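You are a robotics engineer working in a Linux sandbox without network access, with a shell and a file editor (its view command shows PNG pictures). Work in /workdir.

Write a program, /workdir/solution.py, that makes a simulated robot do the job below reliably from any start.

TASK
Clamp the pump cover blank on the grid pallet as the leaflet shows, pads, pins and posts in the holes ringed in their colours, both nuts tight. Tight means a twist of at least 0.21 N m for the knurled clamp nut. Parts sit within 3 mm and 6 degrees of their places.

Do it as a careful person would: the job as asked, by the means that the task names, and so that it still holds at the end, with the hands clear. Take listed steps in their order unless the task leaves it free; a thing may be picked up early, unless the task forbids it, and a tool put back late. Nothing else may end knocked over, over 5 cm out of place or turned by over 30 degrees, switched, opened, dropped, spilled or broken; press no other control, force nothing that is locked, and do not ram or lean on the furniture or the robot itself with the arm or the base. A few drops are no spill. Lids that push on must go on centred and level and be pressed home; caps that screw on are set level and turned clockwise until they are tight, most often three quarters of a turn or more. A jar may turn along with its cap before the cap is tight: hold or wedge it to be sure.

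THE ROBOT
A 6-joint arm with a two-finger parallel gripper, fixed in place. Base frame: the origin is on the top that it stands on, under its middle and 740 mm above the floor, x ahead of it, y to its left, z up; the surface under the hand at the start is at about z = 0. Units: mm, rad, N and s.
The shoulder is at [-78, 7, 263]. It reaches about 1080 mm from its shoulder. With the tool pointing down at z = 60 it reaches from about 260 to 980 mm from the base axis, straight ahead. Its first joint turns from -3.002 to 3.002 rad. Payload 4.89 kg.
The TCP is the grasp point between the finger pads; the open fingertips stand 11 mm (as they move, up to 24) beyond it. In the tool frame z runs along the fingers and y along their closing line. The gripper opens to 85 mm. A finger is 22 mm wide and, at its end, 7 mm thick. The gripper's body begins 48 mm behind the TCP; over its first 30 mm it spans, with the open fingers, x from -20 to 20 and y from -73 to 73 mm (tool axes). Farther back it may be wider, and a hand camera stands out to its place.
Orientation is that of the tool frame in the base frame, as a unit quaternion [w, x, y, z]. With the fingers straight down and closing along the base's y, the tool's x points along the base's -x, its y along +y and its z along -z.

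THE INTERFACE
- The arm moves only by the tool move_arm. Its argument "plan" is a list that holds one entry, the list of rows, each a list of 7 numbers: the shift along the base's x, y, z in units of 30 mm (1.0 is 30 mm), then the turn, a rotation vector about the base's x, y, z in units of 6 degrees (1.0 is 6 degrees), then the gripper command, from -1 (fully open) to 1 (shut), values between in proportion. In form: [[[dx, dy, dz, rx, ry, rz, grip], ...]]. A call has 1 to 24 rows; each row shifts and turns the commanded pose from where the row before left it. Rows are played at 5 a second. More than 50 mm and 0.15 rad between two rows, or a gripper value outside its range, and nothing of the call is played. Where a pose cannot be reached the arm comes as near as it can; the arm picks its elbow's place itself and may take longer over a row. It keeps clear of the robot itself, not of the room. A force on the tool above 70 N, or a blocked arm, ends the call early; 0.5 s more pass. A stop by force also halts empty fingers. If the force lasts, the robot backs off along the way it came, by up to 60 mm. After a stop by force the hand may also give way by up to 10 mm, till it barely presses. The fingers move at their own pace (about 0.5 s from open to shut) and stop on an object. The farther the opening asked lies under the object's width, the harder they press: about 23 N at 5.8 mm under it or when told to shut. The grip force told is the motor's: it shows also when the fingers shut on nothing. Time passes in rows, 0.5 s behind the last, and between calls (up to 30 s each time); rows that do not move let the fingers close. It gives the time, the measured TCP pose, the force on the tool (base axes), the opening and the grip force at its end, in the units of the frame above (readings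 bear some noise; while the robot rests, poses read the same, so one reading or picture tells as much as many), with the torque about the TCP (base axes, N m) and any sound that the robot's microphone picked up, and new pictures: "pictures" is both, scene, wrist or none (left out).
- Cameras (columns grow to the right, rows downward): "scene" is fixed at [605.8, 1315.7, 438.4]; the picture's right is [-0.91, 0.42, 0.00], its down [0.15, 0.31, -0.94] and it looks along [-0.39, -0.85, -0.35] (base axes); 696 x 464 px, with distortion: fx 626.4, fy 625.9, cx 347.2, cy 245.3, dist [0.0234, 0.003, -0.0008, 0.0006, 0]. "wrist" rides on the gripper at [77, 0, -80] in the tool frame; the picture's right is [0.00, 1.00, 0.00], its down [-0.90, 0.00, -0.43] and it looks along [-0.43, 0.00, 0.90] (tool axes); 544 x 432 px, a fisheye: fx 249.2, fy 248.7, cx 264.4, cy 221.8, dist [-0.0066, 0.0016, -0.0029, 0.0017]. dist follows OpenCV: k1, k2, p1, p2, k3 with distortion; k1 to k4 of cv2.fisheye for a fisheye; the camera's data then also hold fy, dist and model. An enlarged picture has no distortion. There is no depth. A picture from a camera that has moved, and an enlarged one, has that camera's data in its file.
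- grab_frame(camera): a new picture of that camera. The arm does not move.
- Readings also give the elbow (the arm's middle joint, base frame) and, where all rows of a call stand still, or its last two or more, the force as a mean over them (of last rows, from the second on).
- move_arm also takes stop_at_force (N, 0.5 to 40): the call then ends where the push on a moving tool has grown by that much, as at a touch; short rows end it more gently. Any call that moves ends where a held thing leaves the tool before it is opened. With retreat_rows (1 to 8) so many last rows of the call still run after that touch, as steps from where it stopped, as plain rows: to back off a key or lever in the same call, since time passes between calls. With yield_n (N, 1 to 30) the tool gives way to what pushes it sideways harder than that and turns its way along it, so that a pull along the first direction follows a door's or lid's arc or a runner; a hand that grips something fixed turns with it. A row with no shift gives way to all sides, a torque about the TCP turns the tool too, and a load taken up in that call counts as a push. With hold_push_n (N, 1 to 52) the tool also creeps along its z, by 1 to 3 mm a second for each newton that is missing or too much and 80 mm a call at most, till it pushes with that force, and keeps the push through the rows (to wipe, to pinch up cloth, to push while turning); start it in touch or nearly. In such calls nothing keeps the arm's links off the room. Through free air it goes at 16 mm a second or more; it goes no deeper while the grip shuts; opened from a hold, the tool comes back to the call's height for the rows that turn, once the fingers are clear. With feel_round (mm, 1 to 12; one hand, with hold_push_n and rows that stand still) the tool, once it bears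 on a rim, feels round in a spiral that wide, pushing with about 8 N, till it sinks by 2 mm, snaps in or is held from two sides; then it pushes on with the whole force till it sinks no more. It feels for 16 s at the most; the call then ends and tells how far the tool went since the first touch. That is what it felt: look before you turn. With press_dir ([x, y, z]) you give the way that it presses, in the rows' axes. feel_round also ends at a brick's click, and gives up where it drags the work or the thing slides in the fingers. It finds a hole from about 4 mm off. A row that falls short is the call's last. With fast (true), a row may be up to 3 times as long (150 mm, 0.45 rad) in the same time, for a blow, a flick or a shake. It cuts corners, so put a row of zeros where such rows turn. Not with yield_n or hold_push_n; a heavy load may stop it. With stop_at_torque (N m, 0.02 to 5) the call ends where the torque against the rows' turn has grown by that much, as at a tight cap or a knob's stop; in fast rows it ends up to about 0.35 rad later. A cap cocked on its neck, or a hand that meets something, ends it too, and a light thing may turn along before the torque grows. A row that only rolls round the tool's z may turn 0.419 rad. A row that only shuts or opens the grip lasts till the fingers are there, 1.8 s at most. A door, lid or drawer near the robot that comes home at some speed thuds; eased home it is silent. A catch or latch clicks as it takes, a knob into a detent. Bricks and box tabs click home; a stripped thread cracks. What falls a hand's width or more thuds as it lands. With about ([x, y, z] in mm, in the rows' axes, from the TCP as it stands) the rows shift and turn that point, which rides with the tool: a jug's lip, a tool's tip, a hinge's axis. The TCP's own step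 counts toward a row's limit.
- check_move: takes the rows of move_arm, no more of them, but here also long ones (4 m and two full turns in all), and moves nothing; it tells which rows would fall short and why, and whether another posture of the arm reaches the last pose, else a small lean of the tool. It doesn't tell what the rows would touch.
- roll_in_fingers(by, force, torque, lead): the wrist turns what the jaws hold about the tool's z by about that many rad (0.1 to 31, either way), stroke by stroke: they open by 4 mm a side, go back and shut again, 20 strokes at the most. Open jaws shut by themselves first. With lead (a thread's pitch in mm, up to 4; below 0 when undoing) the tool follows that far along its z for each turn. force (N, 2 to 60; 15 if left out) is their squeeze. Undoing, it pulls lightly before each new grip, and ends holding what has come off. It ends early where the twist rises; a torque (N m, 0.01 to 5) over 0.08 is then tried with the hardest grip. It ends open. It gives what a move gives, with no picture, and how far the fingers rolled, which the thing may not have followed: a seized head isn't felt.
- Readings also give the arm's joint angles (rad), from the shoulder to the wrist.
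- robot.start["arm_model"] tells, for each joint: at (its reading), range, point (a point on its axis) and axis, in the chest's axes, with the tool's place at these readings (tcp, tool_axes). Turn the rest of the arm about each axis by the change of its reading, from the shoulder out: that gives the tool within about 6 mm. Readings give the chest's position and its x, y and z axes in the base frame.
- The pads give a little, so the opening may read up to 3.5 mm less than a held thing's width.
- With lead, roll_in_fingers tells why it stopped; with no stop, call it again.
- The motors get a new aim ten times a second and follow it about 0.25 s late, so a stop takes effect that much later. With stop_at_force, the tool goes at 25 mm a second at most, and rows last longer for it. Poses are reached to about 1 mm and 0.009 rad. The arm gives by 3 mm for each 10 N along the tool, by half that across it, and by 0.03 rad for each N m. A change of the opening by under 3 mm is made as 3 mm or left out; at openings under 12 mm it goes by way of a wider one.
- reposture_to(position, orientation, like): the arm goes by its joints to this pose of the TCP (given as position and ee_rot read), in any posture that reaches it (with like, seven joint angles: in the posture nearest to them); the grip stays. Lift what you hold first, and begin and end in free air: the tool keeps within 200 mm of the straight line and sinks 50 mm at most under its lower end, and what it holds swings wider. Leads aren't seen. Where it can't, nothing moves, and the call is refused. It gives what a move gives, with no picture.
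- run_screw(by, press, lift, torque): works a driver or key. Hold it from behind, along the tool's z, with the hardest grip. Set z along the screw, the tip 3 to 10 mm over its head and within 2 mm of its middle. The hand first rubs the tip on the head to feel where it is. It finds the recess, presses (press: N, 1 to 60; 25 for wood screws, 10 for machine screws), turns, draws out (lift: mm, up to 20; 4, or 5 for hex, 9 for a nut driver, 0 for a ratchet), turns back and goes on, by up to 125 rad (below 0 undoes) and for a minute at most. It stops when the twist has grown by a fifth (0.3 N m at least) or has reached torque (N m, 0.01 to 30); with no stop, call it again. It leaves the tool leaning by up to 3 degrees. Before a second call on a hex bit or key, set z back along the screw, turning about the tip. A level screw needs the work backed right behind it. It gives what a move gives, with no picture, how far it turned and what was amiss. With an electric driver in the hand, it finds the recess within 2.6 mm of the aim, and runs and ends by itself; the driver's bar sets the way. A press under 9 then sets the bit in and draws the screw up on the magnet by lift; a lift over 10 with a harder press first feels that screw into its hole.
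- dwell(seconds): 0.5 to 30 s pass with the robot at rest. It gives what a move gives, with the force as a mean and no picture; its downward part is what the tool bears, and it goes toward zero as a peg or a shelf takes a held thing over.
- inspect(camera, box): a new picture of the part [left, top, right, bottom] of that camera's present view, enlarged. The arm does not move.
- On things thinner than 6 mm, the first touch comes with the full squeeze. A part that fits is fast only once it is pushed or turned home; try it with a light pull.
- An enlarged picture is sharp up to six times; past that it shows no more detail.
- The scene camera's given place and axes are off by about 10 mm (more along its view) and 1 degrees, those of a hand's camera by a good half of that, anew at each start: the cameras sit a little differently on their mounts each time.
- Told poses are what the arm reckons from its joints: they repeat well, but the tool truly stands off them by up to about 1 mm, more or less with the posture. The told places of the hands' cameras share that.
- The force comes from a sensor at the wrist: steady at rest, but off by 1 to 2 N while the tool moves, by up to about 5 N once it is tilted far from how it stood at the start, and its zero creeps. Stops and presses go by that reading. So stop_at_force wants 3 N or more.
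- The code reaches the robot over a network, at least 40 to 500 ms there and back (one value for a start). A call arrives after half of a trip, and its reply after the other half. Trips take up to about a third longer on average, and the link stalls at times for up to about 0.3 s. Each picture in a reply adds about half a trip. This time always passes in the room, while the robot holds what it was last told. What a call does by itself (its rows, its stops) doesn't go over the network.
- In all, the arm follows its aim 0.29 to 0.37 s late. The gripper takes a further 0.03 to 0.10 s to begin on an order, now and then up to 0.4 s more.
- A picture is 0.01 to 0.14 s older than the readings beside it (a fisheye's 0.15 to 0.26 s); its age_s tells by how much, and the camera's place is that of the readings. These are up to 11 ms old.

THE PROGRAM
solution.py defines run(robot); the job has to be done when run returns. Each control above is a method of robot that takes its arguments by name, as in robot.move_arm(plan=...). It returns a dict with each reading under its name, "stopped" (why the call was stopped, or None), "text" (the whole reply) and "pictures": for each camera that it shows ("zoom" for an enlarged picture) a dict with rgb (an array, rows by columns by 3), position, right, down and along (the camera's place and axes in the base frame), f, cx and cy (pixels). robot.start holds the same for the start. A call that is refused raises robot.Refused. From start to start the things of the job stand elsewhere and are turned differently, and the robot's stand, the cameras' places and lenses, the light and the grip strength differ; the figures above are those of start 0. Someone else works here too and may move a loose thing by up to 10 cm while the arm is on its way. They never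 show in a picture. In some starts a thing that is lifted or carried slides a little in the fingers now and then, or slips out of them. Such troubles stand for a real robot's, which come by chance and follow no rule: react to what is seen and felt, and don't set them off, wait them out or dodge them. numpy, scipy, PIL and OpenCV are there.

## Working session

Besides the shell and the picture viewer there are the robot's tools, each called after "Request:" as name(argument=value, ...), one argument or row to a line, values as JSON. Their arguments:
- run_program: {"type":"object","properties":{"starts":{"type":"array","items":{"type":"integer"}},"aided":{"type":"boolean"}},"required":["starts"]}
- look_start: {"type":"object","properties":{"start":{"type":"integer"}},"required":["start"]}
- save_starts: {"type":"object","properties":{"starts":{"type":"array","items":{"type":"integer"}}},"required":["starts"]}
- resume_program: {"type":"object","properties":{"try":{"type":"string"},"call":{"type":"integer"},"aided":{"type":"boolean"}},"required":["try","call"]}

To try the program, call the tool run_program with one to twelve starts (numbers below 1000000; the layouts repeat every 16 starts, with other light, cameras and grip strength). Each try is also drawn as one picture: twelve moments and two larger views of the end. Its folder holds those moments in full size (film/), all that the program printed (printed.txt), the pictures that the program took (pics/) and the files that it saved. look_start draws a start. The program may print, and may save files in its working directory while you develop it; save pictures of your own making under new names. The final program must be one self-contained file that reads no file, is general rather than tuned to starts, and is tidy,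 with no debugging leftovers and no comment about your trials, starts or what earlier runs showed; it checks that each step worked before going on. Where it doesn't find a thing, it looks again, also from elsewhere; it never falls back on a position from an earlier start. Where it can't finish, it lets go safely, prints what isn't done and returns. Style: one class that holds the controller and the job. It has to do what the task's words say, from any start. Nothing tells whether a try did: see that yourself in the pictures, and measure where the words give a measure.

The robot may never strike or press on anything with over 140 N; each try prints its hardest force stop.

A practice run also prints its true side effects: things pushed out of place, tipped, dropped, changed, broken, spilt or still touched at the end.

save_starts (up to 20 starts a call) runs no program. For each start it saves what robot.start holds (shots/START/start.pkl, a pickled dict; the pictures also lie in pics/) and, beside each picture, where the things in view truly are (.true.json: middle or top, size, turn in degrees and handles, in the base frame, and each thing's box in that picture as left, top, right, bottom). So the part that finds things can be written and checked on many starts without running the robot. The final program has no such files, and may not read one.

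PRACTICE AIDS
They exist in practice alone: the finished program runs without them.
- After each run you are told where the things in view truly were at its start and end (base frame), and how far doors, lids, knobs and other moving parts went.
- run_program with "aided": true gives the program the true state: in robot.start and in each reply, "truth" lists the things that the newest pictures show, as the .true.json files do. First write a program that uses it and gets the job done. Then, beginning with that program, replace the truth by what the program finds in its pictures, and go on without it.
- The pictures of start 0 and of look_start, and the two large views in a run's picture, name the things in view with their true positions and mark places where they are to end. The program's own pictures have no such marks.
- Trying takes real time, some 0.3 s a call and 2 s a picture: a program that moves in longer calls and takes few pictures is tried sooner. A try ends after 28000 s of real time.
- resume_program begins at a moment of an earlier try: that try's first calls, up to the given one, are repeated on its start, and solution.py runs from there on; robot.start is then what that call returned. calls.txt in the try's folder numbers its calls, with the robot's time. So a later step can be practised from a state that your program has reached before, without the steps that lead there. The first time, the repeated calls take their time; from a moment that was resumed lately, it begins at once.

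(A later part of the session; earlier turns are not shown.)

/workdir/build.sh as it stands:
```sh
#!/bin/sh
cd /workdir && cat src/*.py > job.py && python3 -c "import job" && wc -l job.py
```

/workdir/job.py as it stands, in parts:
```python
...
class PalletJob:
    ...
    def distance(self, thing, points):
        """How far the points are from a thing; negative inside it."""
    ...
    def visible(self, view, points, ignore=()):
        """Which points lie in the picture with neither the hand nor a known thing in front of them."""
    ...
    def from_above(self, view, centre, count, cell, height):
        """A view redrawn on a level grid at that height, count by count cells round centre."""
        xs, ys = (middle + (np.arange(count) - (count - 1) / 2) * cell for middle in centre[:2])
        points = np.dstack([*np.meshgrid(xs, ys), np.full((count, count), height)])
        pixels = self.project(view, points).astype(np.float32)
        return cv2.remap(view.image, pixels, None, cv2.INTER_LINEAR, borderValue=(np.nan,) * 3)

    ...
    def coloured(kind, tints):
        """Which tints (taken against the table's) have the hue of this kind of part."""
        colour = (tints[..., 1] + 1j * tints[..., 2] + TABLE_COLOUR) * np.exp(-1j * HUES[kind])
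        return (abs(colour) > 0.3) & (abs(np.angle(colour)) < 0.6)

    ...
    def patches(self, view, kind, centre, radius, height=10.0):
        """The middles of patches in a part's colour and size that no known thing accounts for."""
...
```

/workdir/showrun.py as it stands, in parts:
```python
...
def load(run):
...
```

```bash
cd /workdir && cat src/70_job.py src/99_tail.py tracer.py drop_solution.py dev_solution.py tr.sh t_v.py showrun.py t_loc.py t_dbg.py ed.py
```

```text
    # ------------------------------------------------------------------ the job

    def seats(self):
        """The leaflet's steps: each part with its pose in the pallet's frame."""
        steps = []
        for kind, part in PARTS.items():
            places = {"blank": [(0, 0, 0)], "arm": [(STUDS[0] - 6, 0, 0), (STUDS[1] + 6, 0, np.pi)]}.get(kind)
            if kind in PEGS:
                places = [(i * PITCH, j * PITCH, 0) for i, j in RINGS[kind]]
            for x, y, turn in places or [(x, 0, 0) for x in STUDS]:
                steps.append((kind, self.pose((x, y, part.seat), turn * UP)))
        return steps

    def survey(self):
        """Finds the pallet, the leaflet and the parts."""
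        self.find_pallet()
        self.find_leaflet()
        self.measure_pallet()
        for slant in 0, 0.4:
            self.search(THINGS, self.pallet.pose[:3, 3], slant=slant)

    def fetch(self, kind, seat):
        """Takes up a part, by way of the table where the first grip will not do for its seat."""
        for _ in range(5):
            if self.pick(kind, seat):
                return self.held
            self.set_aside()
        raise RuntimeError(f"no grip on the {kind} suits its seat")

    def mount(self, kind, seat):
        """Puts a part in its seat and checks that it is there; a nut is also turned tight."""
        on_stud = [thing for thing in self.things if thing.kind == kind == "nut" and self.over(thing, seat) < 4]
        if on_stud:
            part = on_stud[0]
            self.retighten(part)
        else:
            part = self.fetch(kind, seat)
            self.lower_onto(seat)
            if kind == "nut":
                self.screw_on()
            self.let_go(UP)
        if not self.shows_in(part, seat):
            self.forget(part)
            raise RuntimeError(f"the {kind} does not show in its seat")
        part.seat, part.views = seat, []

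    def over(self, part, seat):
        """How far aside from a seat a part is."""
        return np.linalg.norm((part.pose - self.pallet.pose @ seat)[:2, 3])

    def recover(self, kind, seat):
        """After a mishap: puts down what is still held, frees the hand, and finds what has gone astray."""
        if self.holding():
            if self.over(self.held, seat) < 10:
                self.move(self.shifted(self.tool, max(0.0, HOVER - self.held.pose[2, 3]) * UP), step=15)
            self.set_aside()
        if self.held:
            self.forget(self.held)
            self.held = None
            self.set_opening(max(self.reading["width"], self.lost.width) + 8)
        centre = self.middle(self.lost or self.pallet) * (1, 1, 0)
        if self.lost and self.missing([kind]) and self.distance(self.pallet, centre[None])[0] < 25:
            self.examine_seat(kind, seat, centre)
        for astray in self.missing(PARTS):
            self.find_again(astray, centre)
        self.lost = None

    def take_step(self, kind, seat):
        """Gets one part into its seat, trying afresh after each mishap."""
        for thing in self.things:
            if thing.seat is seat:
                thing.seat = None
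        for attempt in range(8):
            try:
                if attempt:
                    self.recover(kind, seat)
                if not any(thing.seat is seat for thing in self.things):
                    self.mount(kind, seat)
                return
            except (RuntimeError, self.robot.Refused) as trouble:
                print(f"Setback with the {kind}: {trouble}.")
        raise RuntimeError(f"the {kind} could not be mounted")

    def withdraw(self):
        """Puts down what is still held and takes the hand clear."""
        try:
            if self.holding():
                self.set_aside()
            self.travel([self.shifted(self.tool, rise * UP) for rise in (120, 60)]
                        + [self.tool @ self.pose(-100 * UP)])
        except (RuntimeError, self.robot.Refused) as trouble:
            print(f"The hand stays where it is: {trouble}.")

    def run(self):
        """Takes the leaflet's steps, then tries both nuts once more, since each clamp may have eased the other."""
        steps = self.seats()
        steps += steps[-2:]
        try:
            self.survey()
            while steps:
                self.take_step(*steps[0])
                steps.pop(0)
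            print("The blank is clamped and both nuts are tight.")
        except (RuntimeError, self.robot.Refused) as trouble:
            undone = [kind for kind, _ in steps[:-2]] + ["the last tightening of the nuts"]
            print(f"Stopped: {trouble}. Not done: {', '.join(undone)}.")
        self.withdraw()

def run(robot):
    PalletJob(robot).run()
"""dev: traced job"""
from dev import *
import traceback
np.set_printoptions(precision=2,suppress=True,linewidth=200)
class Traced(job.PalletJob):
    def __init__(s,robot):
        s.f=open('trace.txt','w',buffering=1); s.depth=0; s.log=[]; s.t0=time.time()
        super().__init__(Spy(robot))
    def say(s,*a): print(f"[{s.robot.calls:4d} {s.reading['time']:6.0f}s {time.time()-s.t0:4.0f}r]"+'  '*s.depth,*a,file=s.f)
    def err(s,t):
        T=[x for x in (s.robot.truth or []) if NAMES.get(x['name'])==t.kind]
        if not T or t.pose is None: return ''
        m=s.middle(t); x=min(T,key=lambda x:np.linalg.norm(np.array(x['centre'])-m))
        return f"err {m-np.array(x['centre'])} tilt {x.get('tilt')}"
    def make_view(s,picture):
        v=super().make_view(picture)
        s.log.append(dict(pic=picture,tool=s.tool,measured=s.measured,opening=s.reading['width'],tag=s.robot.calls,fix=s.camera_fix,dq=s.joint_errors,truth=s.robot.truth,things=[(t.kind,t.pose,t.seat is not None,t is s.held) for t in s.things]))
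        return v
    def fit(s,thing,views,*a,**k):
        b=thing.pose; m=super().fit(thing,views,*a,**k)
        if s.inside in('shows_in','check_pallet'):
            s.say(f'fit {thing.kind} pic{len(s.log)-1} m={m:.2f} moved',thing.pose[:3,3]-b[:3,3],np.degrees(s.turn_between(b,thing.pose)),s.err(thing))
        return m
    def touch(s,pose,force):
        r=super().touch(pose,force); s.say('touch',r,'left',s.tool[:3,3]-pose[:3,3],'F',s.reading['contact_force'],'w',s.reading['width'],(s.reading['stopped'] or '')[:70].split(':')[-1].replace(' the force on the tool changed by as much as was ask','')); return r
    def feel_round(s):
        b=s.tool; super().feel_round(); s.say('feel',s.tool[:3,3]-b[:3,3],s.reading['stopped'] or '')
    def check_grip(s,v):
        g=s.held.grip; old,s.inside=s.inside,None; r=super().check_grip(v); s.inside=old
        s.say('SLID' if r else 'grip',(s.held.grip-g)[:3,3],np.degrees(s.turn_between(g,s.held.grip)),s.err(s.held)); return r
    def note(s,r):
        super().note(r)
        if False or hasattr(s,'robot') and ('rolled' in r['text'] or (r.get('stopped') and 'as much as was asked' not in r['stopped'] and 'it sank' not in r['stopped'])): s.say('TEXT',s.tool[:3,3],r['width'],[l[:250] for l in r['text'].split('\n') if 'roll' in l or 'stop' in l or 'sound' in l])
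        return r
    def set_opening(s,o):
        super().set_opening(o)
        if o==0: s.say('shut w',s.reading['width'],'lean',np.degrees(np.arccos(min(1,-s.tool[2,2]))).round(),'at',s.tool[:3,3],'griplean',np.degrees(np.arccos(np.clip(-s.held.grip[2,2],-1,1))).round())
    def add(s,t):
        super().add(t)
        if s.things[-1] is t: s.say('add',t.kind,s.middle(t),'tilt %.0f'%np.degrees(np.arccos(t.pose[2,2].clip(-1,1))),'m%.2f'%s.match(t,t.views),f'pic{len(s.log)-1}',s.err(t))
    drops={}; sab=None; throw=0
    def lower_onto(s,seat):
        if s.drops.get(s.held.kind):
            s.drops[s.held.kind]-=1; s.sab=int(s.rng.random()<0.25)
        old,s.inside=s.inside,'lower_onto'
        try: return super().lower_onto(seat)
        except Exception as e:
            s.say('!!',repr(e)[:200]); e.told=1; raise
        finally: s.sab=None; s.inside=old
    def play(s,rows,**o):
        if s.sab is None or o: return super().play(rows,**o)
        if s.sab: s.sab-=1; return super().play(rows)
        s.sab=None; n=int(s.rng.integers(max(1,len(rows)*5//10),len(rows))); g=max(-1,1-2*(s.held.width+7)/85)
        if s.rng.random()<s.throw:
            t=s.tool[:3,1]*s.rng.choice([-1,1]) if s.rng.random()<0.6 else s.tool[:3,0]*s.rng.choice([-1,1])
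            super().play(rows[:max(1,len(rows)//3)]); rows=[s.row((0,0,6),t*0.14)]*int(s.rng.integers(3,7)); n=len(rows); rows+=[s.row()]*3
        rows=rows[:n]+[r[:6]+[g] for r in rows[n:n+2]]; rows+=[s.row()[:6]+[g]]*2; k=len(rows)-24
        if k>0: super().play(rows[:k]); rows=rows[k:]
        super().play(rows); super().play([s.row()]*10)
        s.robot.grab_frame(camera='scene'); inv=np.linalg.inv(s.pallet.pose)
        s.say('DROP',s.held.kind,s.carry(inv,s.middle(s.held)).round(),[(s.carry(inv,np.array(t['centre'])).round().tolist(),t['tilt']) for t in s.robot.truth or [] if NAMES.get(t['name'])==s.held.kind])
        return True
    inside=None
    quick=False
    def seats(s): return [x for x in super().seats() if not(s.quick and x[0]=='nut')]
    def go(s,f=None):
        try: (f or s.run)()
        except BaseException: traceback.print_exc(file=s.f); raise
        finally:
            s.say('end'); pickle.dump(s.log,open('log.pkl','wb'))
def wrap(name,quiet=False):
    f=getattr(job.PalletJob,name)
    def g(s,*a,**k):
        if not quiet: s.say(name,*[x if isinstance(x,str) else getattr(x,'kind','') for x in a]); s.depth+=1
        old,s.inside=s.inside,name
        try:
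            r=f(s,*a,**k)
            if name=='look_again': s.say('again',a[0].kind,f'pic{len(s.log)-1}','tilt %.0f'%np.degrees(np.arccos(a[0].pose[2,2].clip(-1,1))),s.err(a[0]))
            if name=='tighten': s.say('z',s.tool[:3,3],[l[:200] for l in s.reading['text'].split('\n') if 'roll' in l or 'stop' in l])
            return r
        except Exception as e:
            if not getattr(e,'told',0): s.say('!!',name,repr(e)[:300]); e.told=1
            raise
        finally:
            s.inside=old
            if not quiet: s.depth-=1
    setattr(Traced,name,g)
for n in 'find_pallet find_leaflet measure_pallet search find_again examine examine_seat mount set_aside recover tighten retighten'.split(): wrap(n)
for n in 'look_again shows_in check_pallet scan pick'.split(): wrap(n,True)
import sys
sys.path.insert(0,'/workdir')
import tracer, numpy as np
def run(robot):
    t=tracer.Traced(robot); t.rng=np.random.default_rng(tracer.startno())
    t.drops=dict(pad=1,pin=1,blank=1,post=1,arm=2,washer=2,nut=2); t.throw=0.0
    t.go()
import sys
sys.path.insert(0,'/workdir')
import tracer
def run(robot):
    tracer.Traced(robot).go()
#!/bin/sh
# short trace summary
for d in /workdir/runs/$1*; do echo "== $(basename $d) $(tail -1 $d/trace.txt | cut -c1-22)"; awk '/ mount /{m=1} m' $d/trace.txt | grep -E 'DROP|!!|SLID|TEXT.*(left|slip|force|block)|Error|examine |set_aside|add ' | grep -v 'ended early: out of reach' | sed 's/  */ /g; s/RuntimeError//' | uniq -f3 | cut -c1-${2:-150} | head -${3:-14}; done
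"""view logged pics from several runs: t_v.py run:idx,idx[:kinds] ..."""
from showrun import *
ims=[]
for a in sys.argv[1:]:
    r,idx,*k=a.split(':'); j,at,log=load(r)
    for i in eval('['+idx+']'):
        v=at(i); im=draw(j,v,[t for t in j.things if k and t.kind in k[0]]); cv2.putText(im,f'{r[-2:]}:{i}',(5,25),0,0.8,(0,255,255),2); ims.append(im)
sheet(ims,cols=min(4,len(ims)),size=400)
import sys; from dev import *
from showlog import draw, sheet
def told(p): return job.PalletJob.squared(np.array([p[k] for k in ('right','down','along','position')]).T)
def load(run):
    import glob
    d=glob.glob(f'/workdir/runs/{run}')[0]; log=pickle.load(open(d+'/log.pkl','rb')); j=job.PalletJob(Stub(0))
    j.mounts=[np.linalg.inv(e.get('measured',e['tool']))@told(e['pic']) for e in log]*3
    def at(i):
        j.held=None; j.measured=log[i].get('measured',log[i]['tool'])
        e=log[i]; j.tool=e['tool']; j.reading=dict(width=e['opening']); j.camera_fix=e['fix']; j.joint_errors=e.get('dq',np.zeros(6)); v=j.make_view(e['pic']); v.truth=e['truth']
        j.things=[j.thing(k,p) for k,p,_,_ in e['things']]; j.held=None
        for t,x in zip(j.things,e['things']):
            if t.kind=='pallet': j.pallet=t
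            if x[3]: j.held=t
        for t,x in zip(j.things,e['things']):
            if x[2]: t.seat=np.linalg.inv(j.pallet.pose)@t.pose
        return v
    return j,at,log
if __name__=='__main__':
    j,at,log=load(sys.argv[1]); ims=[]
    for i in eval(sys.argv[2]):
        v=at(i); im=draw(j,v,[t for t in j.things if t.kind not in('stand','leaflet') and (len(sys.argv)<4 or t.kind in sys.argv[3])]); cv2.putText(im,str(i),(5,25),0,0.8,(0,255,255),2); ims.append(im)
    sheet(ims,cols=min(3,len(ims)),size=500)
"""offline test of locate on logged view triples: t_loc.py RUN kind idx [idx..] (idx = last of the triple)"""
from showrun import *
np.set_printoptions(precision=2,suppress=True,linewidth=200)
def test(j,at,log,kind,i,show=None):
    V=[at(k) for k in (i-2,i-1,i)]
    # the point looked at: nearest to the three optical centres
    A=np.zeros((3,3)); b=np.zeros(3)
    for v in V:
        d=v.camera[:3,:3]@[(272-v.lens['cx'])/v.lens['f'],(272-v.lens['cy'])/v.lens['f'],1]; d/=np.linalg.norm(d); M=np.eye(3)-np.outer(d,d); A+=M; b+=M@v.camera[:3,3]
    p=np.linalg.solve(A,b); n=len(j.things); t0=time.time(); j.locate(kind,V,j.guess_poses(kind,V,p)[:40])
    tr=[(t['centre'],t['tilt']) for t in (log[i]['truth'] or []) if NAMES.get(t['name'])==kind and np.linalg.norm(np.array(t['centre'])-p)<130]
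    new=j.things[n:]
    print(kind,i,'at',p.round(),f'{time.time()-t0:.0f}s','truth',tr,'found',[(j.middle(t),np.degrees(np.arccos(t.pose[2,2].clip(-1,1))).round(),round(j.match(t,V),2)) for t in new])
    if show is not None: show+=[draw(j,v,new) for v in V]
if __name__=='__main__':
    j,at,log=load(sys.argv[1]); ims=[]
    for i in sys.argv[3:]: test(j,at,log,sys.argv[2],int(i),ims)
    sheet(ims,3,450)
from t_loc import *
run,kind,i=sys.argv[1],sys.argv[2],int(sys.argv[3])
j,at,log=load(run); V=[at(k) for k in (i-2,i-1,i)]
tr=[t for t in log[i]['truth'] if NAMES.get(t['name'])==kind]
A=np.zeros((3,3)); b=np.zeros(3)
for v in V:
    d=v.camera[:3,:3]@[(272-v.lens['cx'])/v.lens['f'],(272-v.lens['cy'])/v.lens['f'],1]; d/=np.linalg.norm(d); M=np.eye(3)-np.outer(d,d); A+=M; b+=M@v.camera[:3,3]
p=np.linalg.solve(A,b); tr=min(tr,key=lambda t:np.linalg.norm(t['centre']-p)); c=np.array(tr['centre']); print(p,c,tr['tilt'])
G=j.guess_poses(kind,V,p); n=0
for r,g in enumerate(G[:200]):
    t=j.thing(kind,g,V); e=np.linalg.norm(j.middle(t)-c)
    if e<15:
        tl=np.degrees(np.arccos(g[2,2].clip(-1,1))); m=j.fit(t,V,job.FREE,reaches=(4,3,3,2,1.5,1,.7))
        print(r,'e%.0f tilt%.0f'%(e,tl),'-> m%.2f'%m,j.middle(t)-c,np.degrees(np.arccos(t.pose[2,2].clip(-1,1))).round(),'sunk',[o.kind for o in j.things if j.sunk(t,o)],[o.kind for o in j.things if j.sunk(o,t)],'col',[j.has_its_colour(v,t) for v in V], [round(j.match(t,[v]),2) for v in V]); n+=1
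        if n>7: break
def sub(f,a,b):
    f='/workdir/src/'+f; s=open(f).read(); assert s.count(a)==1,(f,a,s.count(a)); open(f,'w').write(s.replace(a,b))
def meth(f,name,new):
    import re
    f='/workdir/src/'+f; s=open(f).read()
    m=re.search(r'(    @staticmethod\n)?    def '+name+r'\(.*?(?=\n    def |\n    @|\n    # ---|\Z)',s,re.S); assert m,name
    open(f,'w').write(s[:m.start()]+(new.strip('\n')+'\n' if new else '')+s[m.end()+(0 if new else 1):])
```

```bash
cd /workdir && ./build.sh && cp job.py solution.py && cp -r src src_v2 && cp job.py job_v2.py && cat dev.py | head -60
```

```text
1481 job.py
"""dev helpers: offline robot stub, truth, recording"""
import pickle,numpy as np,cv2,json,os,time
from types import SimpleNamespace as Record
import job
from job import UP
NAMES={'rest pad':'pad','locating pin':'pin','heel post':'post','pump cover blank':'blank','clamp arm':'arm','thick washer':'washer','knurled clamp nut':'nut','grid pallet':'pallet','pallet leaflet':'leaflet'}
LAY=pickle.load(open('/workdir/layouts.pkl','rb'))
P=job.PalletJob.pose
def thing(t):
    k=NAMES.get(t['name'],'holder'); a=np.radians(t['yaw']); c=np.array(t['centre'],float)
    if k=='leaflet': T=P([c[0],c[1],0],a*UP)@P(turn=np.pi/2*UP)@P(turn=(np.pi/2,0,0))
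    elif k=='pallet': T=P([c[0],c[1],0],a*UP)@P((0,3,0))
    elif k=='arm': T=P([c[0],c[1],0],(a+np.pi)*UP)
    else: T=P([c[0],c[1],0],a*UP)
    return Record(kind=k,pose=T,views=[],seat=None,truth=t)
def truth(layout):
    out=[]
    for t in LAY[layout].values():
        x=thing(t)
        if not any(o.kind==x.kind and np.linalg.norm(o.pose[:3,3]-x.pose[:3,3])<15 for o in out): out.append(x)
    if not any(o.kind=='holder' for o in out):
        out.append(Record(kind='holder',pose=[o for o in out if o.kind=='pallet'][0].pose@P((-260,25,0)),views=[],seat=None,truth={}))
    return out
class Stub:
    def __init__(s,n=0): s.start=pickle.load(open(f'/workdir/shots/{n}/start.pkl','rb'))
    def check_move(s,plan): return {'text':'every row is in reach'}
def startno():
    return int(os.path.basename(os.getcwd()).split('start')[1].split('_')[0])
class Spy:
    """wraps the robot and records pictures with truth"""
    def __init__(s,robot):
        s.r=robot; s.start=robot.start; s.Refused=robot.Refused; s.truth=robot.start.get('truth'); s.calls=0
    def __getattr__(s,name):
        f=getattr(s.r,name)
        def call(**k):
            out=f(**k); s.calls+=1
            if out.get('truth') is not None: s.truth=out['truth']
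            return out
        return call
```

Request:
run_program(
  starts=[210,200,205],
)

```text
start 210: the program ran to its end; ended at 1096 s after 406 calls; force stops 0; side effects: none; picture: runs/023_start210/film.png
truly, at the start (base frame, mm): rest pad middle [460.0, -61.0, 16.0], turned -27.0 degrees; rest pad middle [725.0, -31.0, 16.0], turned 10.0 degrees; rest pad middle [654.0, -299.0, 16.0], turned -55.0 degrees; locating pin middle [514.0, -268.0, 24.0], turned 97.0 degrees; locating pin middle [598.0, -258.0, 24.0], turned -98.0 degrees; heel post middle [757.0, -273.0, 9.0], turned -13.0 degrees; heel post middle [806.0, -72.0, 26.0], turned 84.0 degrees; pump cover blank middle [270.0, -90.0, 17.0], turned -145.0 degrees; clamp arm middle [304.0, -316.0, 8.0], turned -159.0 degrees; thick washer middle [147.0, -437.0, 5.0], turned -24.0 degrees; clamp arm middle [166.0, -122.0, 8.0], turned -85.0 degrees; thick washer middle [294.0, -231.0, 5.0], turned -166.0 degrees; knurled clamp nut middle [552.0, -316.0, 7.0], turned -69.0 degrees; knurled clamp nut middle [195.0, -271.0, 7.0], turned 156.0 degrees; pallet leaflet middle [543.0, -476.0, 133.0], turned 178.0 degrees; grid pallet middle [500.0, -172.0, 42.0], turned 180.0 degrees
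truly, at the end (base frame, mm): rest pad middle [465.0, -174.0, 22.0], turned -102.0 degrees; rest pad middle [535.0, -139.0, 22.0], turned -25.0 degrees; locating pin middle [465.0, -139.0, 30.0], turned -38.0 degrees; heel post middle [395.0, -174.0, 32.0], turned 144.0 degrees; heel post middle [605.0, -175.0, 32.0], turned 84.0 degrees; pump cover blank middle [501.0, -174.0, 55.0], turned 180.0 degrees; clamp arm middle [576.0, -175.0, 58.0], turned 0.0 degrees; thick washer middle [430.0, -174.0, 71.0], turned 19.0 degrees; clamp arm middle [424.0, -173.0, 58.0], turned 180.0 degrees; thick washer middle [570.0, -174.0, 71.0], turned -136.0 degrees; knurled clamp nut middle [570.0, -174.0, 83.0], turned 147.0 degrees; knurled clamp nut middle [430.0, -174.0, 83.0], turned 28.0 degrees; grid pallet middle [500.0, -171.0, 42.0], turned 180.0 degrees; pallet leaflet middle [543.0, -476.0, 133.0], turned 178.0 degrees
The blank is clamped and both nuts are tight.

start 200: the program ran to its end; ended at 1074 s after 410 calls; force stops 0; side effects: none; picture: runs/023_start200/film.png
truly, at the start (base frame, mm): rest pad middle [404.0, 337.0, 16.0], turned 3.0 degrees; rest pad middle [565.0, 332.0, 10.0], turned 45.0 degrees; rest pad middle [440.0, -11.0, 16.0], turned -107.0 degrees; locating pin middle [668.0, 175.0, 24.0], turned -119.0 degrees; locating pin middle [330.0, 259.0, 24.0], turned -118.0 degrees; heel post middle [615.0, 151.0, 26.0], turned 35.0 degrees; heel post middle [549.0, 8.0, 26.0], turned -109.0 degrees; pump cover blank middle [247.0, -44.0, 17.0], turned -150.0 degrees; clamp arm middle [415.0, -80.0, 8.0], turned -49.0 degrees; thick washer middle [380.0, -129.0, 5.0], turned -94.0 degrees; clamp arm middle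 [196.0, -173.0, 8.0], turned -14.0 degrees; thick washer middle [334.0, -245.0, 5.0], turned -45.0 degrees; knurled clamp nut middle [279.0, 178.0, 7.0], turned 49.0 degrees; knurled clamp nut middle [327.0, -185.0, 7.0], turned -157.0 degrees; pallet leaflet middle [646.0, -80.0, 133.0], turned -135.0 degrees; grid pallet middle [440.0, 126.0, 42.0], turned -135.0 degrees
truly, at the end (base frame, mm): rest pad middle [441.0, 174.0, 22.0], turned -107.0 degrees; locating pin middle [392.0, 124.0, 30.0], turned -73.0 degrees; heel post middle [516.0, 198.0, 32.0], turned 65.0 degrees; heel post middle [367.0, 50.0, 32.0], turned -78.0 degrees; pump cover blank middle [441.0, 124.0, 55.0], turned -135.0 degrees; clamp arm middle [495.0, 177.0, 58.0], turned 45.0 degrees; thick washer middle [491.0, 173.0, 71.0], turned -49.0 degrees; clamp arm middle [388.0, 70.0, 58.0], turned -135.0 degrees; thick washer middle [392.0, 75.0, 71.0], turned -1.0 degrees; knurled clamp nut middle [392.0, 75.0, 83.0], turned -106.0 degrees; knurled clamp nut middle [491.0, 174.0, 83.0], turned 82.0 degrees; grid pallet middle [439.0, 126.0, 42.0], turned -135.0 degrees; pallet leaflet middle [646.0, -80.0, 133.0], turned -135.0 degrees; pin holder middle [650.0, 307.0, 9.0], turned -133.0 degrees
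The blank is clamped and both nuts are tight.

start 205: the program ran to its end; ended at 1040 s after 382 calls; force stops 0; side effects: none; picture: runs/023_start205/film.png
truly, at the start (base frame, mm): rest pad middle [584.0, -69.0, 16.0], turned 12.0 degrees; rest pad middle [832.0, -269.0, 16.0], turned 61.0 degrees; rest pad middle [661.0, -352.0, 16.0], turned 147.0 degrees; locating pin middle [454.0, -126.0, 24.0], turned 132.0 degrees; locating pin middle [403.0, -387.0, 24.0], turned -69.0 degrees; heel post middle [576.0, -359.0, 26.0], turned 113.0 degrees; heel post middle [754.0, -334.0, 26.0], turned -29.0 degrees; pump cover blank middle [196.0, -178.0, 17.0], turned -147.0 degrees; clamp arm middle [83.0, -263.0, 8.0], turned -124.0 degrees; thick washer middle [373.0, -338.0, 5.0], turned 7.0 degrees; clamp arm middle [-52.0, -277.0, 8.0], turned -177.0 degrees; thick washer middle [220.0, -427.0, 5.0], turned 177.0 degrees; knurled clamp nut middle [492.0, -390.0, 7.0], turned -31.0 degrees; knurled clamp nut middle [203.0, -293.0, 7.0], turned -21.0 degrees; grid pallet middle [400.0, -222.0, 42.0], turned 180.0 degrees; pin holder middle [660.0, -250.0, 9.0], turned 180.0 degrees
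truly, at the end (base frame, mm): rest pad middle [435.0, -190.0, 22.0], turned -18.0 degrees; rest pad middle [365.0, -224.0, 22.0], turned 132.0 degrees; locating pin middle [365.0, -189.0, 30.0], turned -167.0 degrees; heel post middle [505.0, -225.0, 32.0], turned 143.0 degrees; heel post middle [295.0, -224.0, 32.0], turned -29.0 degrees; pump cover blank middle [400.0, -225.0, 55.0], turned 180.0 degrees; clamp arm middle [324.0, -224.0, 58.0], turned 179.0 degrees; thick washer middle [470.0, -225.0, 71.0], turned 22.0 degrees; clamp arm middle [476.0, -225.0, 58.0], turned 0.0 degrees; thick washer middle [330.0, -224.0, 71.0], turned -153.0 degrees; knurled clamp nut middle [470.0, -225.0, 83.0], turned 175.0 degrees; knurled clamp nut middle [330.0, -224.0, 83.0], turned -161.0 degrees; grid pallet middle [400.0, -221.0, 42.0], turned 180.0 degrees; pallet leaflet middle [467.0, -528.0, 133.0], turned -179.0 degrees; pin holder middle [660.0, -250.0, 9.0], turned 180.0 degrees
Setback with the arm: the arm is no longer where it was.
The blank is clamped and both nuts are tight.
```

```bash
cd /workdir
ls runs | tr '\n' ' '; for d in runs/01[5-9]* runs/02[01]*; do if [ -f $d/trace.txt ] && grep -qE 'left the|leaves|slip' $d/trace.txt; then echo "== $d"; grep -nE -B1 -A0 'left the|leaves|slip' $d/trace.txt | grep -v '!!' | cut -c1-200 | head -12; fi; done
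```

```text
002_start0 003_start12 005_start0 006_start3 007_start0 008_start0 009_start0 010_start0 011_start10 012_start10 012_start13 013_start100 013_start101 013_start102 013_start103 013_start104 013_start105 013_start107 013_start108 013_start96 013_start97 013_start98 013_start99 014_start0 015_start0 015_start2 016_start10 016_start12 016_start13 016_start2 016_start4 016_start8 017_start10 018_start1 018_start13 018_start2 018_start3 018_start5 018_start6 019_start1 019_start11 019_start14 019_start3 019_start5 019_start6 019_start7 019_start9 020_start1 020_start11 020_start14 020_start15 020_start2 020_start3 020_start7 020_start9 021_start16 021_start20 021_start21 021_start24 021_start25 021_start31 022_start18 022_start19 022_start22 022_start23 023_start200 023_start205 023_start210 == runs/018_start3
34-[ 124    233s  225r]   shut w 19.9 lean 0.0 at [716.4 -78.2  40.2]
35:[ 127    236s  229r]   TEXT [ 613.9 -155.2  133.4] 0.0 ['stopped in row 9: the held thing left the tool; the commanded pose is now the measured one']
== runs/020_start2
91-[ 222    377s  332r]   shut w 17.7 lean 36.0 at [721.56 -66.38  26.6 ]
92:[ 225    380s  335r]   TEXT [ 668.78 -117.04  118.24] 0.0 ['stopped in row 8: the held thing left the tool; the commanded pose is now the measured one']
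--
148-[ 349    601s  568r]   grip [0. 0. 0.] [0. 0. 0.] err [ 1.01 -0.68  1.93] tilt 0
149:[ 350    603s  572r]   TEXT [ 570.41 -175.44  127.09] 0.0 ['stopped in row 3: the held thing left the tool; the commanded pose is now the measured one']
--
161-[ 371    631s  591r]   shut w 28.9 lean 2.0 at [ 570.31 -174.23  109.68]
162:[ 374    633s  597r]   TEXT [ 570.61 -175.54  133.79] 0.0 ['stopped in row 4: the held thing left the tool; the commanded pose is now the measured one']
--
174-[ 395    660s  621r]   shut w 28.9 lean 1.0 at [ 571.11 -175.13  110.08]
175:[ 398    663s  627r]   TEXT [ 570.81 -175.54  133.99] 0.0 ['stopped in row 4: the held thing left the tool; the commanded pose is now the measured one']
--
== runs/020_start7
75-[ 181    407s  325r]   shut w 17.9 lean 0.0 at [ 645.55 -179.09   48.28]
76:[ 184    412s  329r]   TEXT [ 606.47 -202.39  132.69] 0.0 ['stopped in row 6: the held thing left the tool; the commanded pose is now the measured one']
== runs/020_start9
102-[ 240    448s  410r]   set_aside
103:[ 242    449s  412r]     TEXT [ 201.13 -290.84  102.36] 0.0 ['stopped in row 4: the held thing left the tool; the commanded pose is now the measured one']
== runs/021_start20
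222-[ 435    698s  503r]   shut w 21.1 lean 0.0 at [370.23 298.33  27.28]
223:[ 438    701s  506r]   TEXT [391.39 209.19 117.13] 0.0 ['stopped in row 8: the held thing left the tool; the commanded pose is now the measured one']
== runs/021_start21
40-[ 108    187s  163r]   shut w 20.0 lean 0.0 at [ 297.65 -251.15   39.73]
41:[ 111    192s  167r]   TEXT [ 224.68 -469.34  135.43] 0.0 ['stopped in row 13: the held thing left the tool; the commanded pose is now the measured one']
--
140-[ 319    593s  483r]   fit pallet pic66 m=0.82 moved [ 0.08 -0.16  0.  ] [-0.   -0.    0.06] err [-0.14 -0.39  0.21] tilt 0
141:[ 320    594s  484r]   TEXT [ 179.21 -609.31  106.99] 0.0 ['stopped in row 5: the held thing left the tool; the commanded pose is now the measured one']
--
167-[ 362    659s  522r]   shut w 21.9 lean 0.0 at [  48.02 -632.48   27.42]
168:[ 365    662s  526r]   TEXT [ 107.49 -553.53  118.89] 0.0 ['stopped in row 8: the held thing left the tool; the commanded pose is now the measured one']
== runs/021_start24
110-[ 257    448s  327r]   fit pallet pic49 m=0.81 moved [ 0.16 -0.1   0.01] [-0.    0.   -0.04] err [-0.78 -0.06  0.38] tilt 0
111:[ 258    450s  328r]   TEXT [367.71  50.11  86.46] 0.0 ['stopped in row 6: the held thing left the tool; the commanded pose is now the measured one']
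```

```bash
cd /workdir && p(){ sed -n "$2p" runs/$1/trace.txt | sed 's/  */ /g' | cut -c1-170; echo ---; }; p 018_start3 35,46; p 020_start2 92,104; p 020_start7 76,88; p 020_start9 103,112; p 021_start20 223,236; p 021_start21 41,50;  p 021_start21 141,152; p 021_start21 168,178; p 021_start24 111,122
```

```text
[ 127 236s 229r] TEXT [ 613.9 -155.2 133.4] 0.0 ['stopped in row 9: the held thing left the tool; the commanded pose is now the measured one']
[ 127 236s 229r] !! lower_onto RuntimeError('a move ended early: stopped in row 9: the held thing left the tool; the commanded pose is now the measured one')
[ 127 236s 229r] recover pad 
[ 128 238s 230r] search 
[ 131 241s 236r] add pad [ 538.56 -193.77 34.44] err [ 3.56 66.23 12.44] tilt 0
[ 131 241s 236r] mount pad 
[ 136 252s 242r] fit pad pic36 m=0.20 moved [ 0.1 -0.23 0.01] [0. 0. 0.] err [ 3.65 66. 12.45] tilt 0
[ 136 252s 242r] !! look_again RuntimeError('the pad is no longer where it was')
[ 136 252s 242r] recover pad 
[ 136 252s 242r] examine_seat pad 
[ 139 254s 244r] fit pallet pic37 m=0.88 moved [ 0.07 -0.24 0. ] [-0. 0. -0.02] err [-3.05 -0.07 1.6 ] tilt 0
[ 148 262s 253r] fit pad pic40 m=0.15 moved [-0.23 0.69 -0.54] [ 1.07 -0.15 0.01] err [-4.32 71.39 1.26] tilt 0
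---
[ 225 380s 335r] TEXT [ 668.78 -117.04 118.24] 0.0 ['stopped in row 8: the held thing left the tool; the commanded pose is now the measured one']
[ 225 380s 335r] !! lower_onto RuntimeError('a move ended early: stopped in row 8: the held thing left the tool; the commanded pose is now the measured one')
[ 225 380s 335r] recover post 
[ 226 382s 336r] search 
[ 229 386s 342r] examine post 
[ 238 397s 356r] add post [653.58 8.85 8.89] err [ 0.58 -0.15 -0.11] tilt 90
[ 238 397s 356r] mount post 
[ 244 412s 366r] fit post pic50 m=0.86 moved [0.86 0.7 0.16] [ 0.01 -0. -0.08] err [1.42 0.58 0.06] tilt 90
[ 246 417s 369r] touch False left [0. 0. 0.] F [-0.2, -1.2, 0.7] w 29.9 
[ 247 419s 370r] shut w 18.0 lean 36.0 at [641.56 -6.69 26.95]
[ 252 431s 386r] grip [0. 0. 0.] [0. 0. 0.] err [ 1.03 0.03 -0.34] tilt 1
[ 252 431s 386r] fit pallet pic51 m=0.90 moved [-0.18 -0.34 0.01] [ 0. -0. 0.04] err [ 0.75 -0.54 0.34] tilt 0
[ 254 436s 392r] touch True left [-1. 0.12 4.95] F [0.5, 0.1, 0.7] w 18.0 e
---
[ 184 412s 329r] TEXT [ 606.47 -202.39 132.69] 0.0 ['stopped in row 6: the held thing left the tool; the commanded pose is now the measured one']
[ 184 412s 329r] !! lower_onto RuntimeError('a move ended early: stopped in row 6: the held thing left the tool; the commanded pose is now the measured one')
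[ 184 412s 329r] recover post 
[ 185 414s 330r] search 
[ 188 418s 337r] add post [ 644.23 -180.41 25.74] err [ 0.23 -0.41 -0.26] tilt 0
[ 188 418s 337r] mount post 
[ 193 431s 346r] fit post pic40 m=0.86 moved [-0.05 0.27 -0. ] [-0. 0. 0.] err [ 0.18 -0.14 -0.26] tilt 0
[ 195 438s 349r] touch False left [0. 0. 0.] F [0.5, 0.0, 1.2] w 30.1 
[ 196 440s 351r] shut w 17.9 lean 0.0 at [ 644.15 -180.29 47.28]
[ 200 446s 358r] grip [0. 0. 0.] [0. 0. 0.] err [ 0.99 -0.08 -0.5 ] tilt 0
[ 200 446s 358r] fit pallet pic41 m=0.85 moved [-0. 0.16 0. ] [ 0. -0. -0.02] err [ 0.49 -0.13 0.22] tilt 0
[ 202 452s 365r] touch True left [-0.12 -0.14 5.81] F [0.7, -0.6, 1.5] w 17.9 
[ 206 459s 372r] fit post pic42 m=0.89 moved [ 0.1 -0.03 0.01] [ 0.07 0.07 -0. ] err [ 0.61 -0.3 -0.26] tilt 0
---
[ 242 449s 412r] TEXT [ 201.13 -290.84 102.36] 0.0 ['stopped in row 4: the held thing left the tool; the commanded pose is now the measured one']
[ 242 449s 412r] !! set_aside RuntimeError('a move ended early: stopped in row 4: the held thing left the tool; the commanded pose is now the measured one')
[ 242 449s 412r] recover arm 
[ 243 451s 413r] search 
[ 246 457s 419r] add arm [ 172.58 -254.22 8.01] err [-0.42 0.78 0.01] tilt 0
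[ 246 457s 419r] mount arm 
[ 251 470s 428r] fit arm pic49 m=0.70 moved [ 0.02 0.2 -0.03] [ 0. -0. -0.32] err [-0.39 0.99 -0.02] tilt 0
[ 251 470s 428r] fit arm pic49 m=0.26 moved [-0.33 -0.07 0.01] [ 0. 0. -0.3] err [-0.75 0.71 0.01] tilt 0
[ 251 470s 428r] fit arm pic49 m=0.26 moved [ 0.13 1.3 -0.01] [-0. 0. -1.06] err [-0.29 -1.91 -0.01] tilt 0
[ 251 470s 428r] fit arm pic49 m=0.22 moved [ 0.6 0.29 -0. ] [-0. 0. -0.31] err [ 0.19 -2.92 0. ] tilt 0
---
[ 438 701s 506r] TEXT [391.39 209.19 117.13] 0.0 ['stopped in row 8: the held thing left the tool; the commanded pose is now the measured one']
[ 438 701s 506r] !! lower_onto RuntimeError('a move ended early: stopped in row 8: the held thing left the tool; the commanded pose is now the measured one')
[ 438 701s 506r] recover washer 
[ 439 702s 506r] search 
[ 442 706s 510r] add washer [391.95 248.62 4.86] err [-0.05 -1.38 -0.14] tilt 0
[ 442 706s 510r] mount washer 
[ 447 716s 515r] fit washer pic73 m=0.91 moved [ 0.11 -0.11 0.08] [-0. 0. -0.] err [ 0.06 -1.5 -0.05] tilt 0
[ 449 721s 517r] touch False left [0. 0. 0.] F [0.4, 0.3, 0.6] w 34.1 
[ 450 723s 518r] shut w 21.7 lean 0.0 at [391.74 248.8 27.19]
[ 454 727s 522r] grip [0. 0. 0.] [0. 0. 0.] err [-0.26 -0.43 0.54] tilt 0
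[ 454 727s 522r] fit pallet pic74 m=0.70 moved [-0.09 -0.33 0.01] [0. 0. 0.04] err [-0.52 -1.29 0.38] tilt 0
[ 456 732s 526r] touch True left [ 0.44 -0.1 6.65] F [0.7, 0.9, 1.2] w 21.7 
[ 460 736s 529r] fit washer pic75 m=0.66 moved [-0.15 -0.48 0.03] [ 0.05 0.05 -0. ] err [-0.11 -0.33 0.01] tilt 0
[ 460 736s 529r] mount nut 
---
[ 111 192s 167r] TEXT [ 224.68 -469.34 135.43] 0.0 ['stopped in row 13: the held thing left the tool; the commanded pose is now the measured one']
[ 111 192s 167r] !! lower_onto RuntimeError('a move ended early: stopped in row 13: the held thing left the tool; the commanded pose is now the measured one')
[ 111 192s 167r] recover pad 
[ 112 194s 167r] search 
[ 125 219s 191r] examine pad 
[ 141 246s 210r] examine pad 
[ 157 277s 232r] add pad [ 210.22 -440.28 34.43] err [1.22 4.72 0.43] tilt 180
[ 157 277s 232r] mount pad 
[ 162 287s 237r] fit pad pic42 m=0.23 moved [-1.32 -0.56 -0.02] [-0. -0. 0.] err [-0.1 4.16 0.42] tilt 180
[ 162 287s 237r] fit pad pic42 m=0.30 moved [-1.63 -0.08 0.01] [-0. 0. 0.] err [-0.41 0.64 0.45] tilt 180
---
[ 320 594s 484r] TEXT [ 179.21 -609.31 106.99] 0.0 ['stopped in row 5: the held thing left the tool; the commanded pose is now the measured one']
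[ 320 594s 484r] !! lower_onto RuntimeError('a move ended early: stopped in row 5: the held thing left the tool; the commanded pose is now the measured one')
[ 320 594s 484r] recover post 
[ 321 596s 485r] examine_seat post 
[ 324 599s 487r] fit pallet pic67 m=0.82 moved [ 0.08 -0.19 0. ] [ 0. -0. -0.] err [-0.06 -0.57 0.21] tilt 0
[ 333 608s 494r] fit post pic70 m=0.82 moved [-0.37 -0.24 -0.07] [-0.65 1.13 0. ] err [ 0.08 -0.52 -0.36] tilt 0
[ 333 608s 494r] fit post pic70 m=0.81 moved [-0.35 -0.24 -3.87] [-0.64 1.06 -0. ] err [ 0.06 -0.52 -0.17] tilt 0
[ 333 608s 494r] fit post pic70 m=0.52 moved [ 0.08 -0.28 -2.32] [-0.83 0.3 0. ] err [ 0.15 -0.48 5.39] tilt 0
[ 333 608s 494r] fit post pic70 m=0.36 moved [-0.1 -0.09 -0. ] [-0.23 0.45 0. ] err [ 0.04 -0.56 11.71] tilt 0
[ 333 608s 494r] search 
[ 333 608s 494r] mount arm 
[ 338 618s 500r] fit arm pic71 m=0.83 moved [-0.74 0.05 -0.12] [ 0. -0. -1.19] err [-0.63 -0.66 -0.11] tilt 0
---
[ 365 662s 526r] TEXT [ 107.49 -553.53 118.89] 0.0 ['stopped in row 8: the held thing left the tool; the commanded pose is now the measured one']
[ 367 664s 527r] DROP arm [ 107.59 -553.33 118.89] [([88.0, -808.0, 8.0], 0), ([57.0, -581.0, 8.0], 180)]
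[ 367 664s 527r] !! lower_onto RuntimeError('a move ended early: out of reach')
[ 367 664s 527r] recover arm 
[ 368 667s 528r] search 
[ 371 670s 533r] add arm [ 57.51 -583. 8. ] err [ 0.51 -2. -0. ] tilt 180
[ 371 670s 533r] mount arm 
[ 376 681s 539r] fit arm pic75 m=0.82 moved [-1.03 1.27 -0.17] [ 0. -0. -0.28] err [-0.53 -0.72 -0.17] tilt 180
[ 376 681s 539r] fit arm pic75 m=0.27 moved [-1.01 1.26 -0.06] [ 0. -0. -0.45] err [-0.51 -0.74 -0.06] tilt 180
[ 378 687s 541r] touch False left [0. 0. 0.] F [-0.7, -1.0, 1.1] w 34.0 
[ 379 689s 542r] shut w 21.9 lean 0.0 at [ 64.1 -576.19 26.74]
---
[ 258 450s 328r] TEXT [367.71 50.11 86.46] 0.0 ['stopped in row 6: the held thing left the tool; the commanded pose is now the measured one']
[ 258 450s 328r] !! lower_onto RuntimeError('a move ended early: stopped in row 6: the held thing left the tool; the commanded pose is now the measured one')
[ 258 450s 328r] recover post 
[ 259 452s 330r] examine_seat post 
[ 262 456s 333r] fit pallet pic50 m=0.80 moved [-0.1 0.21 -0. ] [-0. 0. -0.] err [-0.87 0.15 0.37] tilt 0
[ 271 465s 339r] fit post pic53 m=0.28 moved [ 0.34 -0.23 -0.7 ] [-0.52 -0.19 0. ] err [ 1.29 -4.24 -7.83] tilt 12
[ 271 465s 340r] fit post pic53 m=0.28 moved [ 0.62 -0.15 1.18] [-0.57 -0.35 -0. ] err [ 1.5 -4.14 -1.95] tilt 12
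[ 271 465s 340r] fit post pic53 m=0.28 moved [0.3 0.19 0.44] [-0.17 0.23 0. ] err [ 1.44 -3.98 1.31] tilt 12
[ 271 465s 340r] fit post pic53 m=0.27 moved [0.74 0.27 0.31] [ 0.03 -0.64 0. ] err [ 1.48 -3.99 5.18] tilt 12
[ 271 465s 340r] search 
[ 274 469s 345r] examine post 
[ 286 488s 359r] examine post 
---
```

```bash
cd /workdir && python3 t_v.py '022_start18:28,46,55,79:leaflet' && ./tr.sh 022_start19 170 24
```

```text
== 022_start19 [ 268    564s  449r] e
[ 80 171s 145r] DROP pad [-36. 35. 116.] [([-220.0, -146.0, 16.0], 0), ([-46.0, 192.0, 10.0], 90), ([-266.0, -97.0, 16.0], 0)]
[ 84 176s 148r] examine pad 
[ 96 197s 170r] examine pad 
[ 105 212s 185r] add pad [ 546.26 -417.38 9.87] tilt 90 m0.00 pic30 err [ 0.26 -0.38 -0.13] tilt 90
[ 113 236s 195r] !! pick ('the fingers did not get the pad')
[ 117 242s 201r] add pad [873.97 -35.8 16.43] tilt 0 m0.00 pic32 err [-1.03 -5.8 0.43] tilt 180
[ 122 254s 207r] !! pick ('the pad lies otherwise than it seemed')
[ 149 310s 237r] set_aside
[ 158 332s 251r] examine pad 
[ 167 344s 265r] add pad [702.23 -94.53 9.89] tilt 90 m0.00 pic41 err [ 0.23 -0.53 -0.11] tilt 90
[ 186 388s 288r] !! pick ('there is no pad that the fingers can get at')
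[ 189 393s 295r] add pad [ 548.6 -410.55 16.45] tilt 0 m0.00 pic45 err [2.6 6.45 6.45] tilt 90
[ 194 406s 302r] !! look_again ('the pad is no longer where it was')
[ 197 411s 307r] examine pad 
[ 206 428s 325r] add pad [ 546.5 -417.35 9.87] tilt 90 m0.00 pic50 err [ 0.5 -0.35 -0.13] tilt 90
[ 206 428s 325r] !! pick ('there is no pad that the fingers can get at')
[ 209 439s 332r] examine pad 
[ 218 453s 347r] add pad [ 546.34 -417.42 9.87] tilt 90 m0.00 pic54 err [ 0.34 -0.42 -0.13] tilt 90
[ 218 453s 347r] !! pick ('there is no pad that the fingers can get at')
[ 221 464s 354r] examine pad 
[ 230 477s 371r] add pad [ 546.46 -417.3 9.87] tilt 90 m0.00 pic58 err [ 0.46 -0.3 -0.13] tilt 90
[ 230 477s 371r] !! pick ('there is no pad that the fingers can get at')
[ 233 488s 377r] examine pad 
[ 242 502s 394r] add pad [ 546.48 -417.34 9.88] tilt 90 m0.00 pic62 err [ 0.48 -0.34 -0.12] tilt 90
```

View /workdir/t.png

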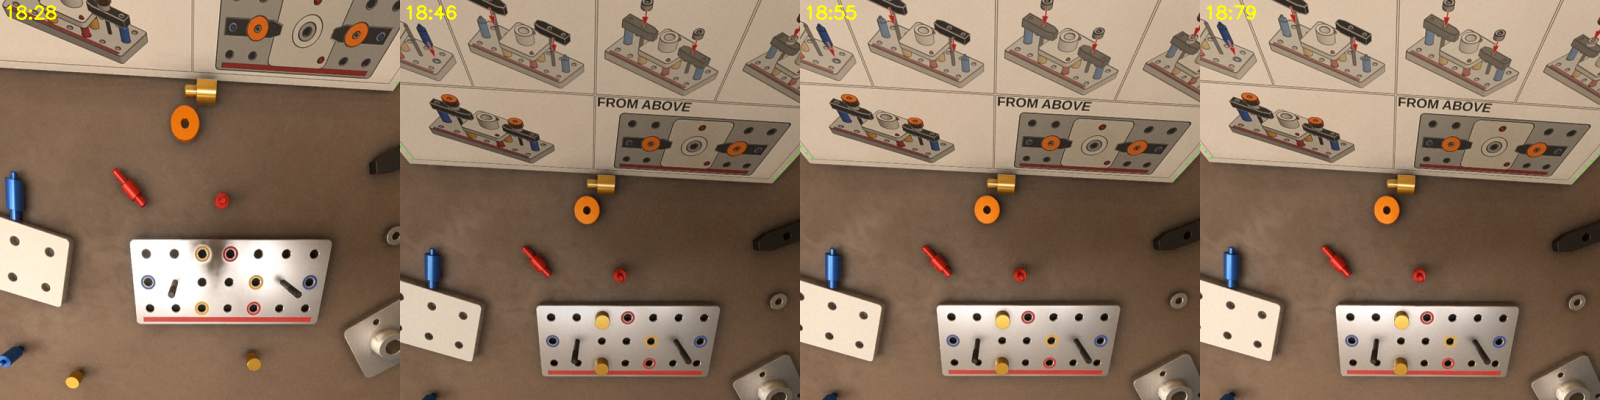

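```bash
cd /workdir && cat > t_pa.py <<'E'
from showrun import *
np.set_printoptions(precision=2,suppress=True,linewidth=200)
j,at,log=load('022_start18')
for i in (28,46):
    v=at(i); tr=[t for t in log[i]['truth'] if NAMES.get(t['name'])=='pad' and t['tilt']>45][0]; c=np.array(tr['centre'],float)
    level=j.from_above(v,c,121,1.0,10.0); med=np.median(v.image[::8,::8],axis=(0,1)); print('median',med,'local',np.nanmedian(level,axis=(0,1)))
    m=j.coloured('pad',level-med); print(i,c,m.sum(), (level-med)[55:66,55:66].mean((0,1)), level[55:66,55:66].mean((0,1)), j.patches(v,'pad',c,100), j.visible(v,c[None]))
    lf=[t for t in j.things if t.kind=='leaflet'][0]; print('dist to leaflet',j.distance(lf,c[None]))
    cv2.imwrite(f't{i}.png',cv2.resize(np.hstack([m*255,np.nan_to_num(level[...,0]-3)*90]).astype(np.uint8),None,fx=3,fy=3))
cv2.imwrite('t.png',np.vstack([cv2.imread('t28.png'),cv2.imread('t46.png')]))
E
python3 t_pa.py
```

```text
median [4.73 0.21 0.21] local [4.65 0.21 0.21]
28 [ 538. -368.   10.] 1662 [0.21 0.05 0.51] [4.94 0.26 0.72] [] [ True]
dist to leaflet [18.31]
median [4.67 0.14 0.16] local [4.46 0.21 0.2 ]
46 [ 538. -368.   10.] 3533 [0.05 0.16 0.6 ] [4.73 0.3  0.76] [] [ True]
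dist to leaflet [18.31]
```

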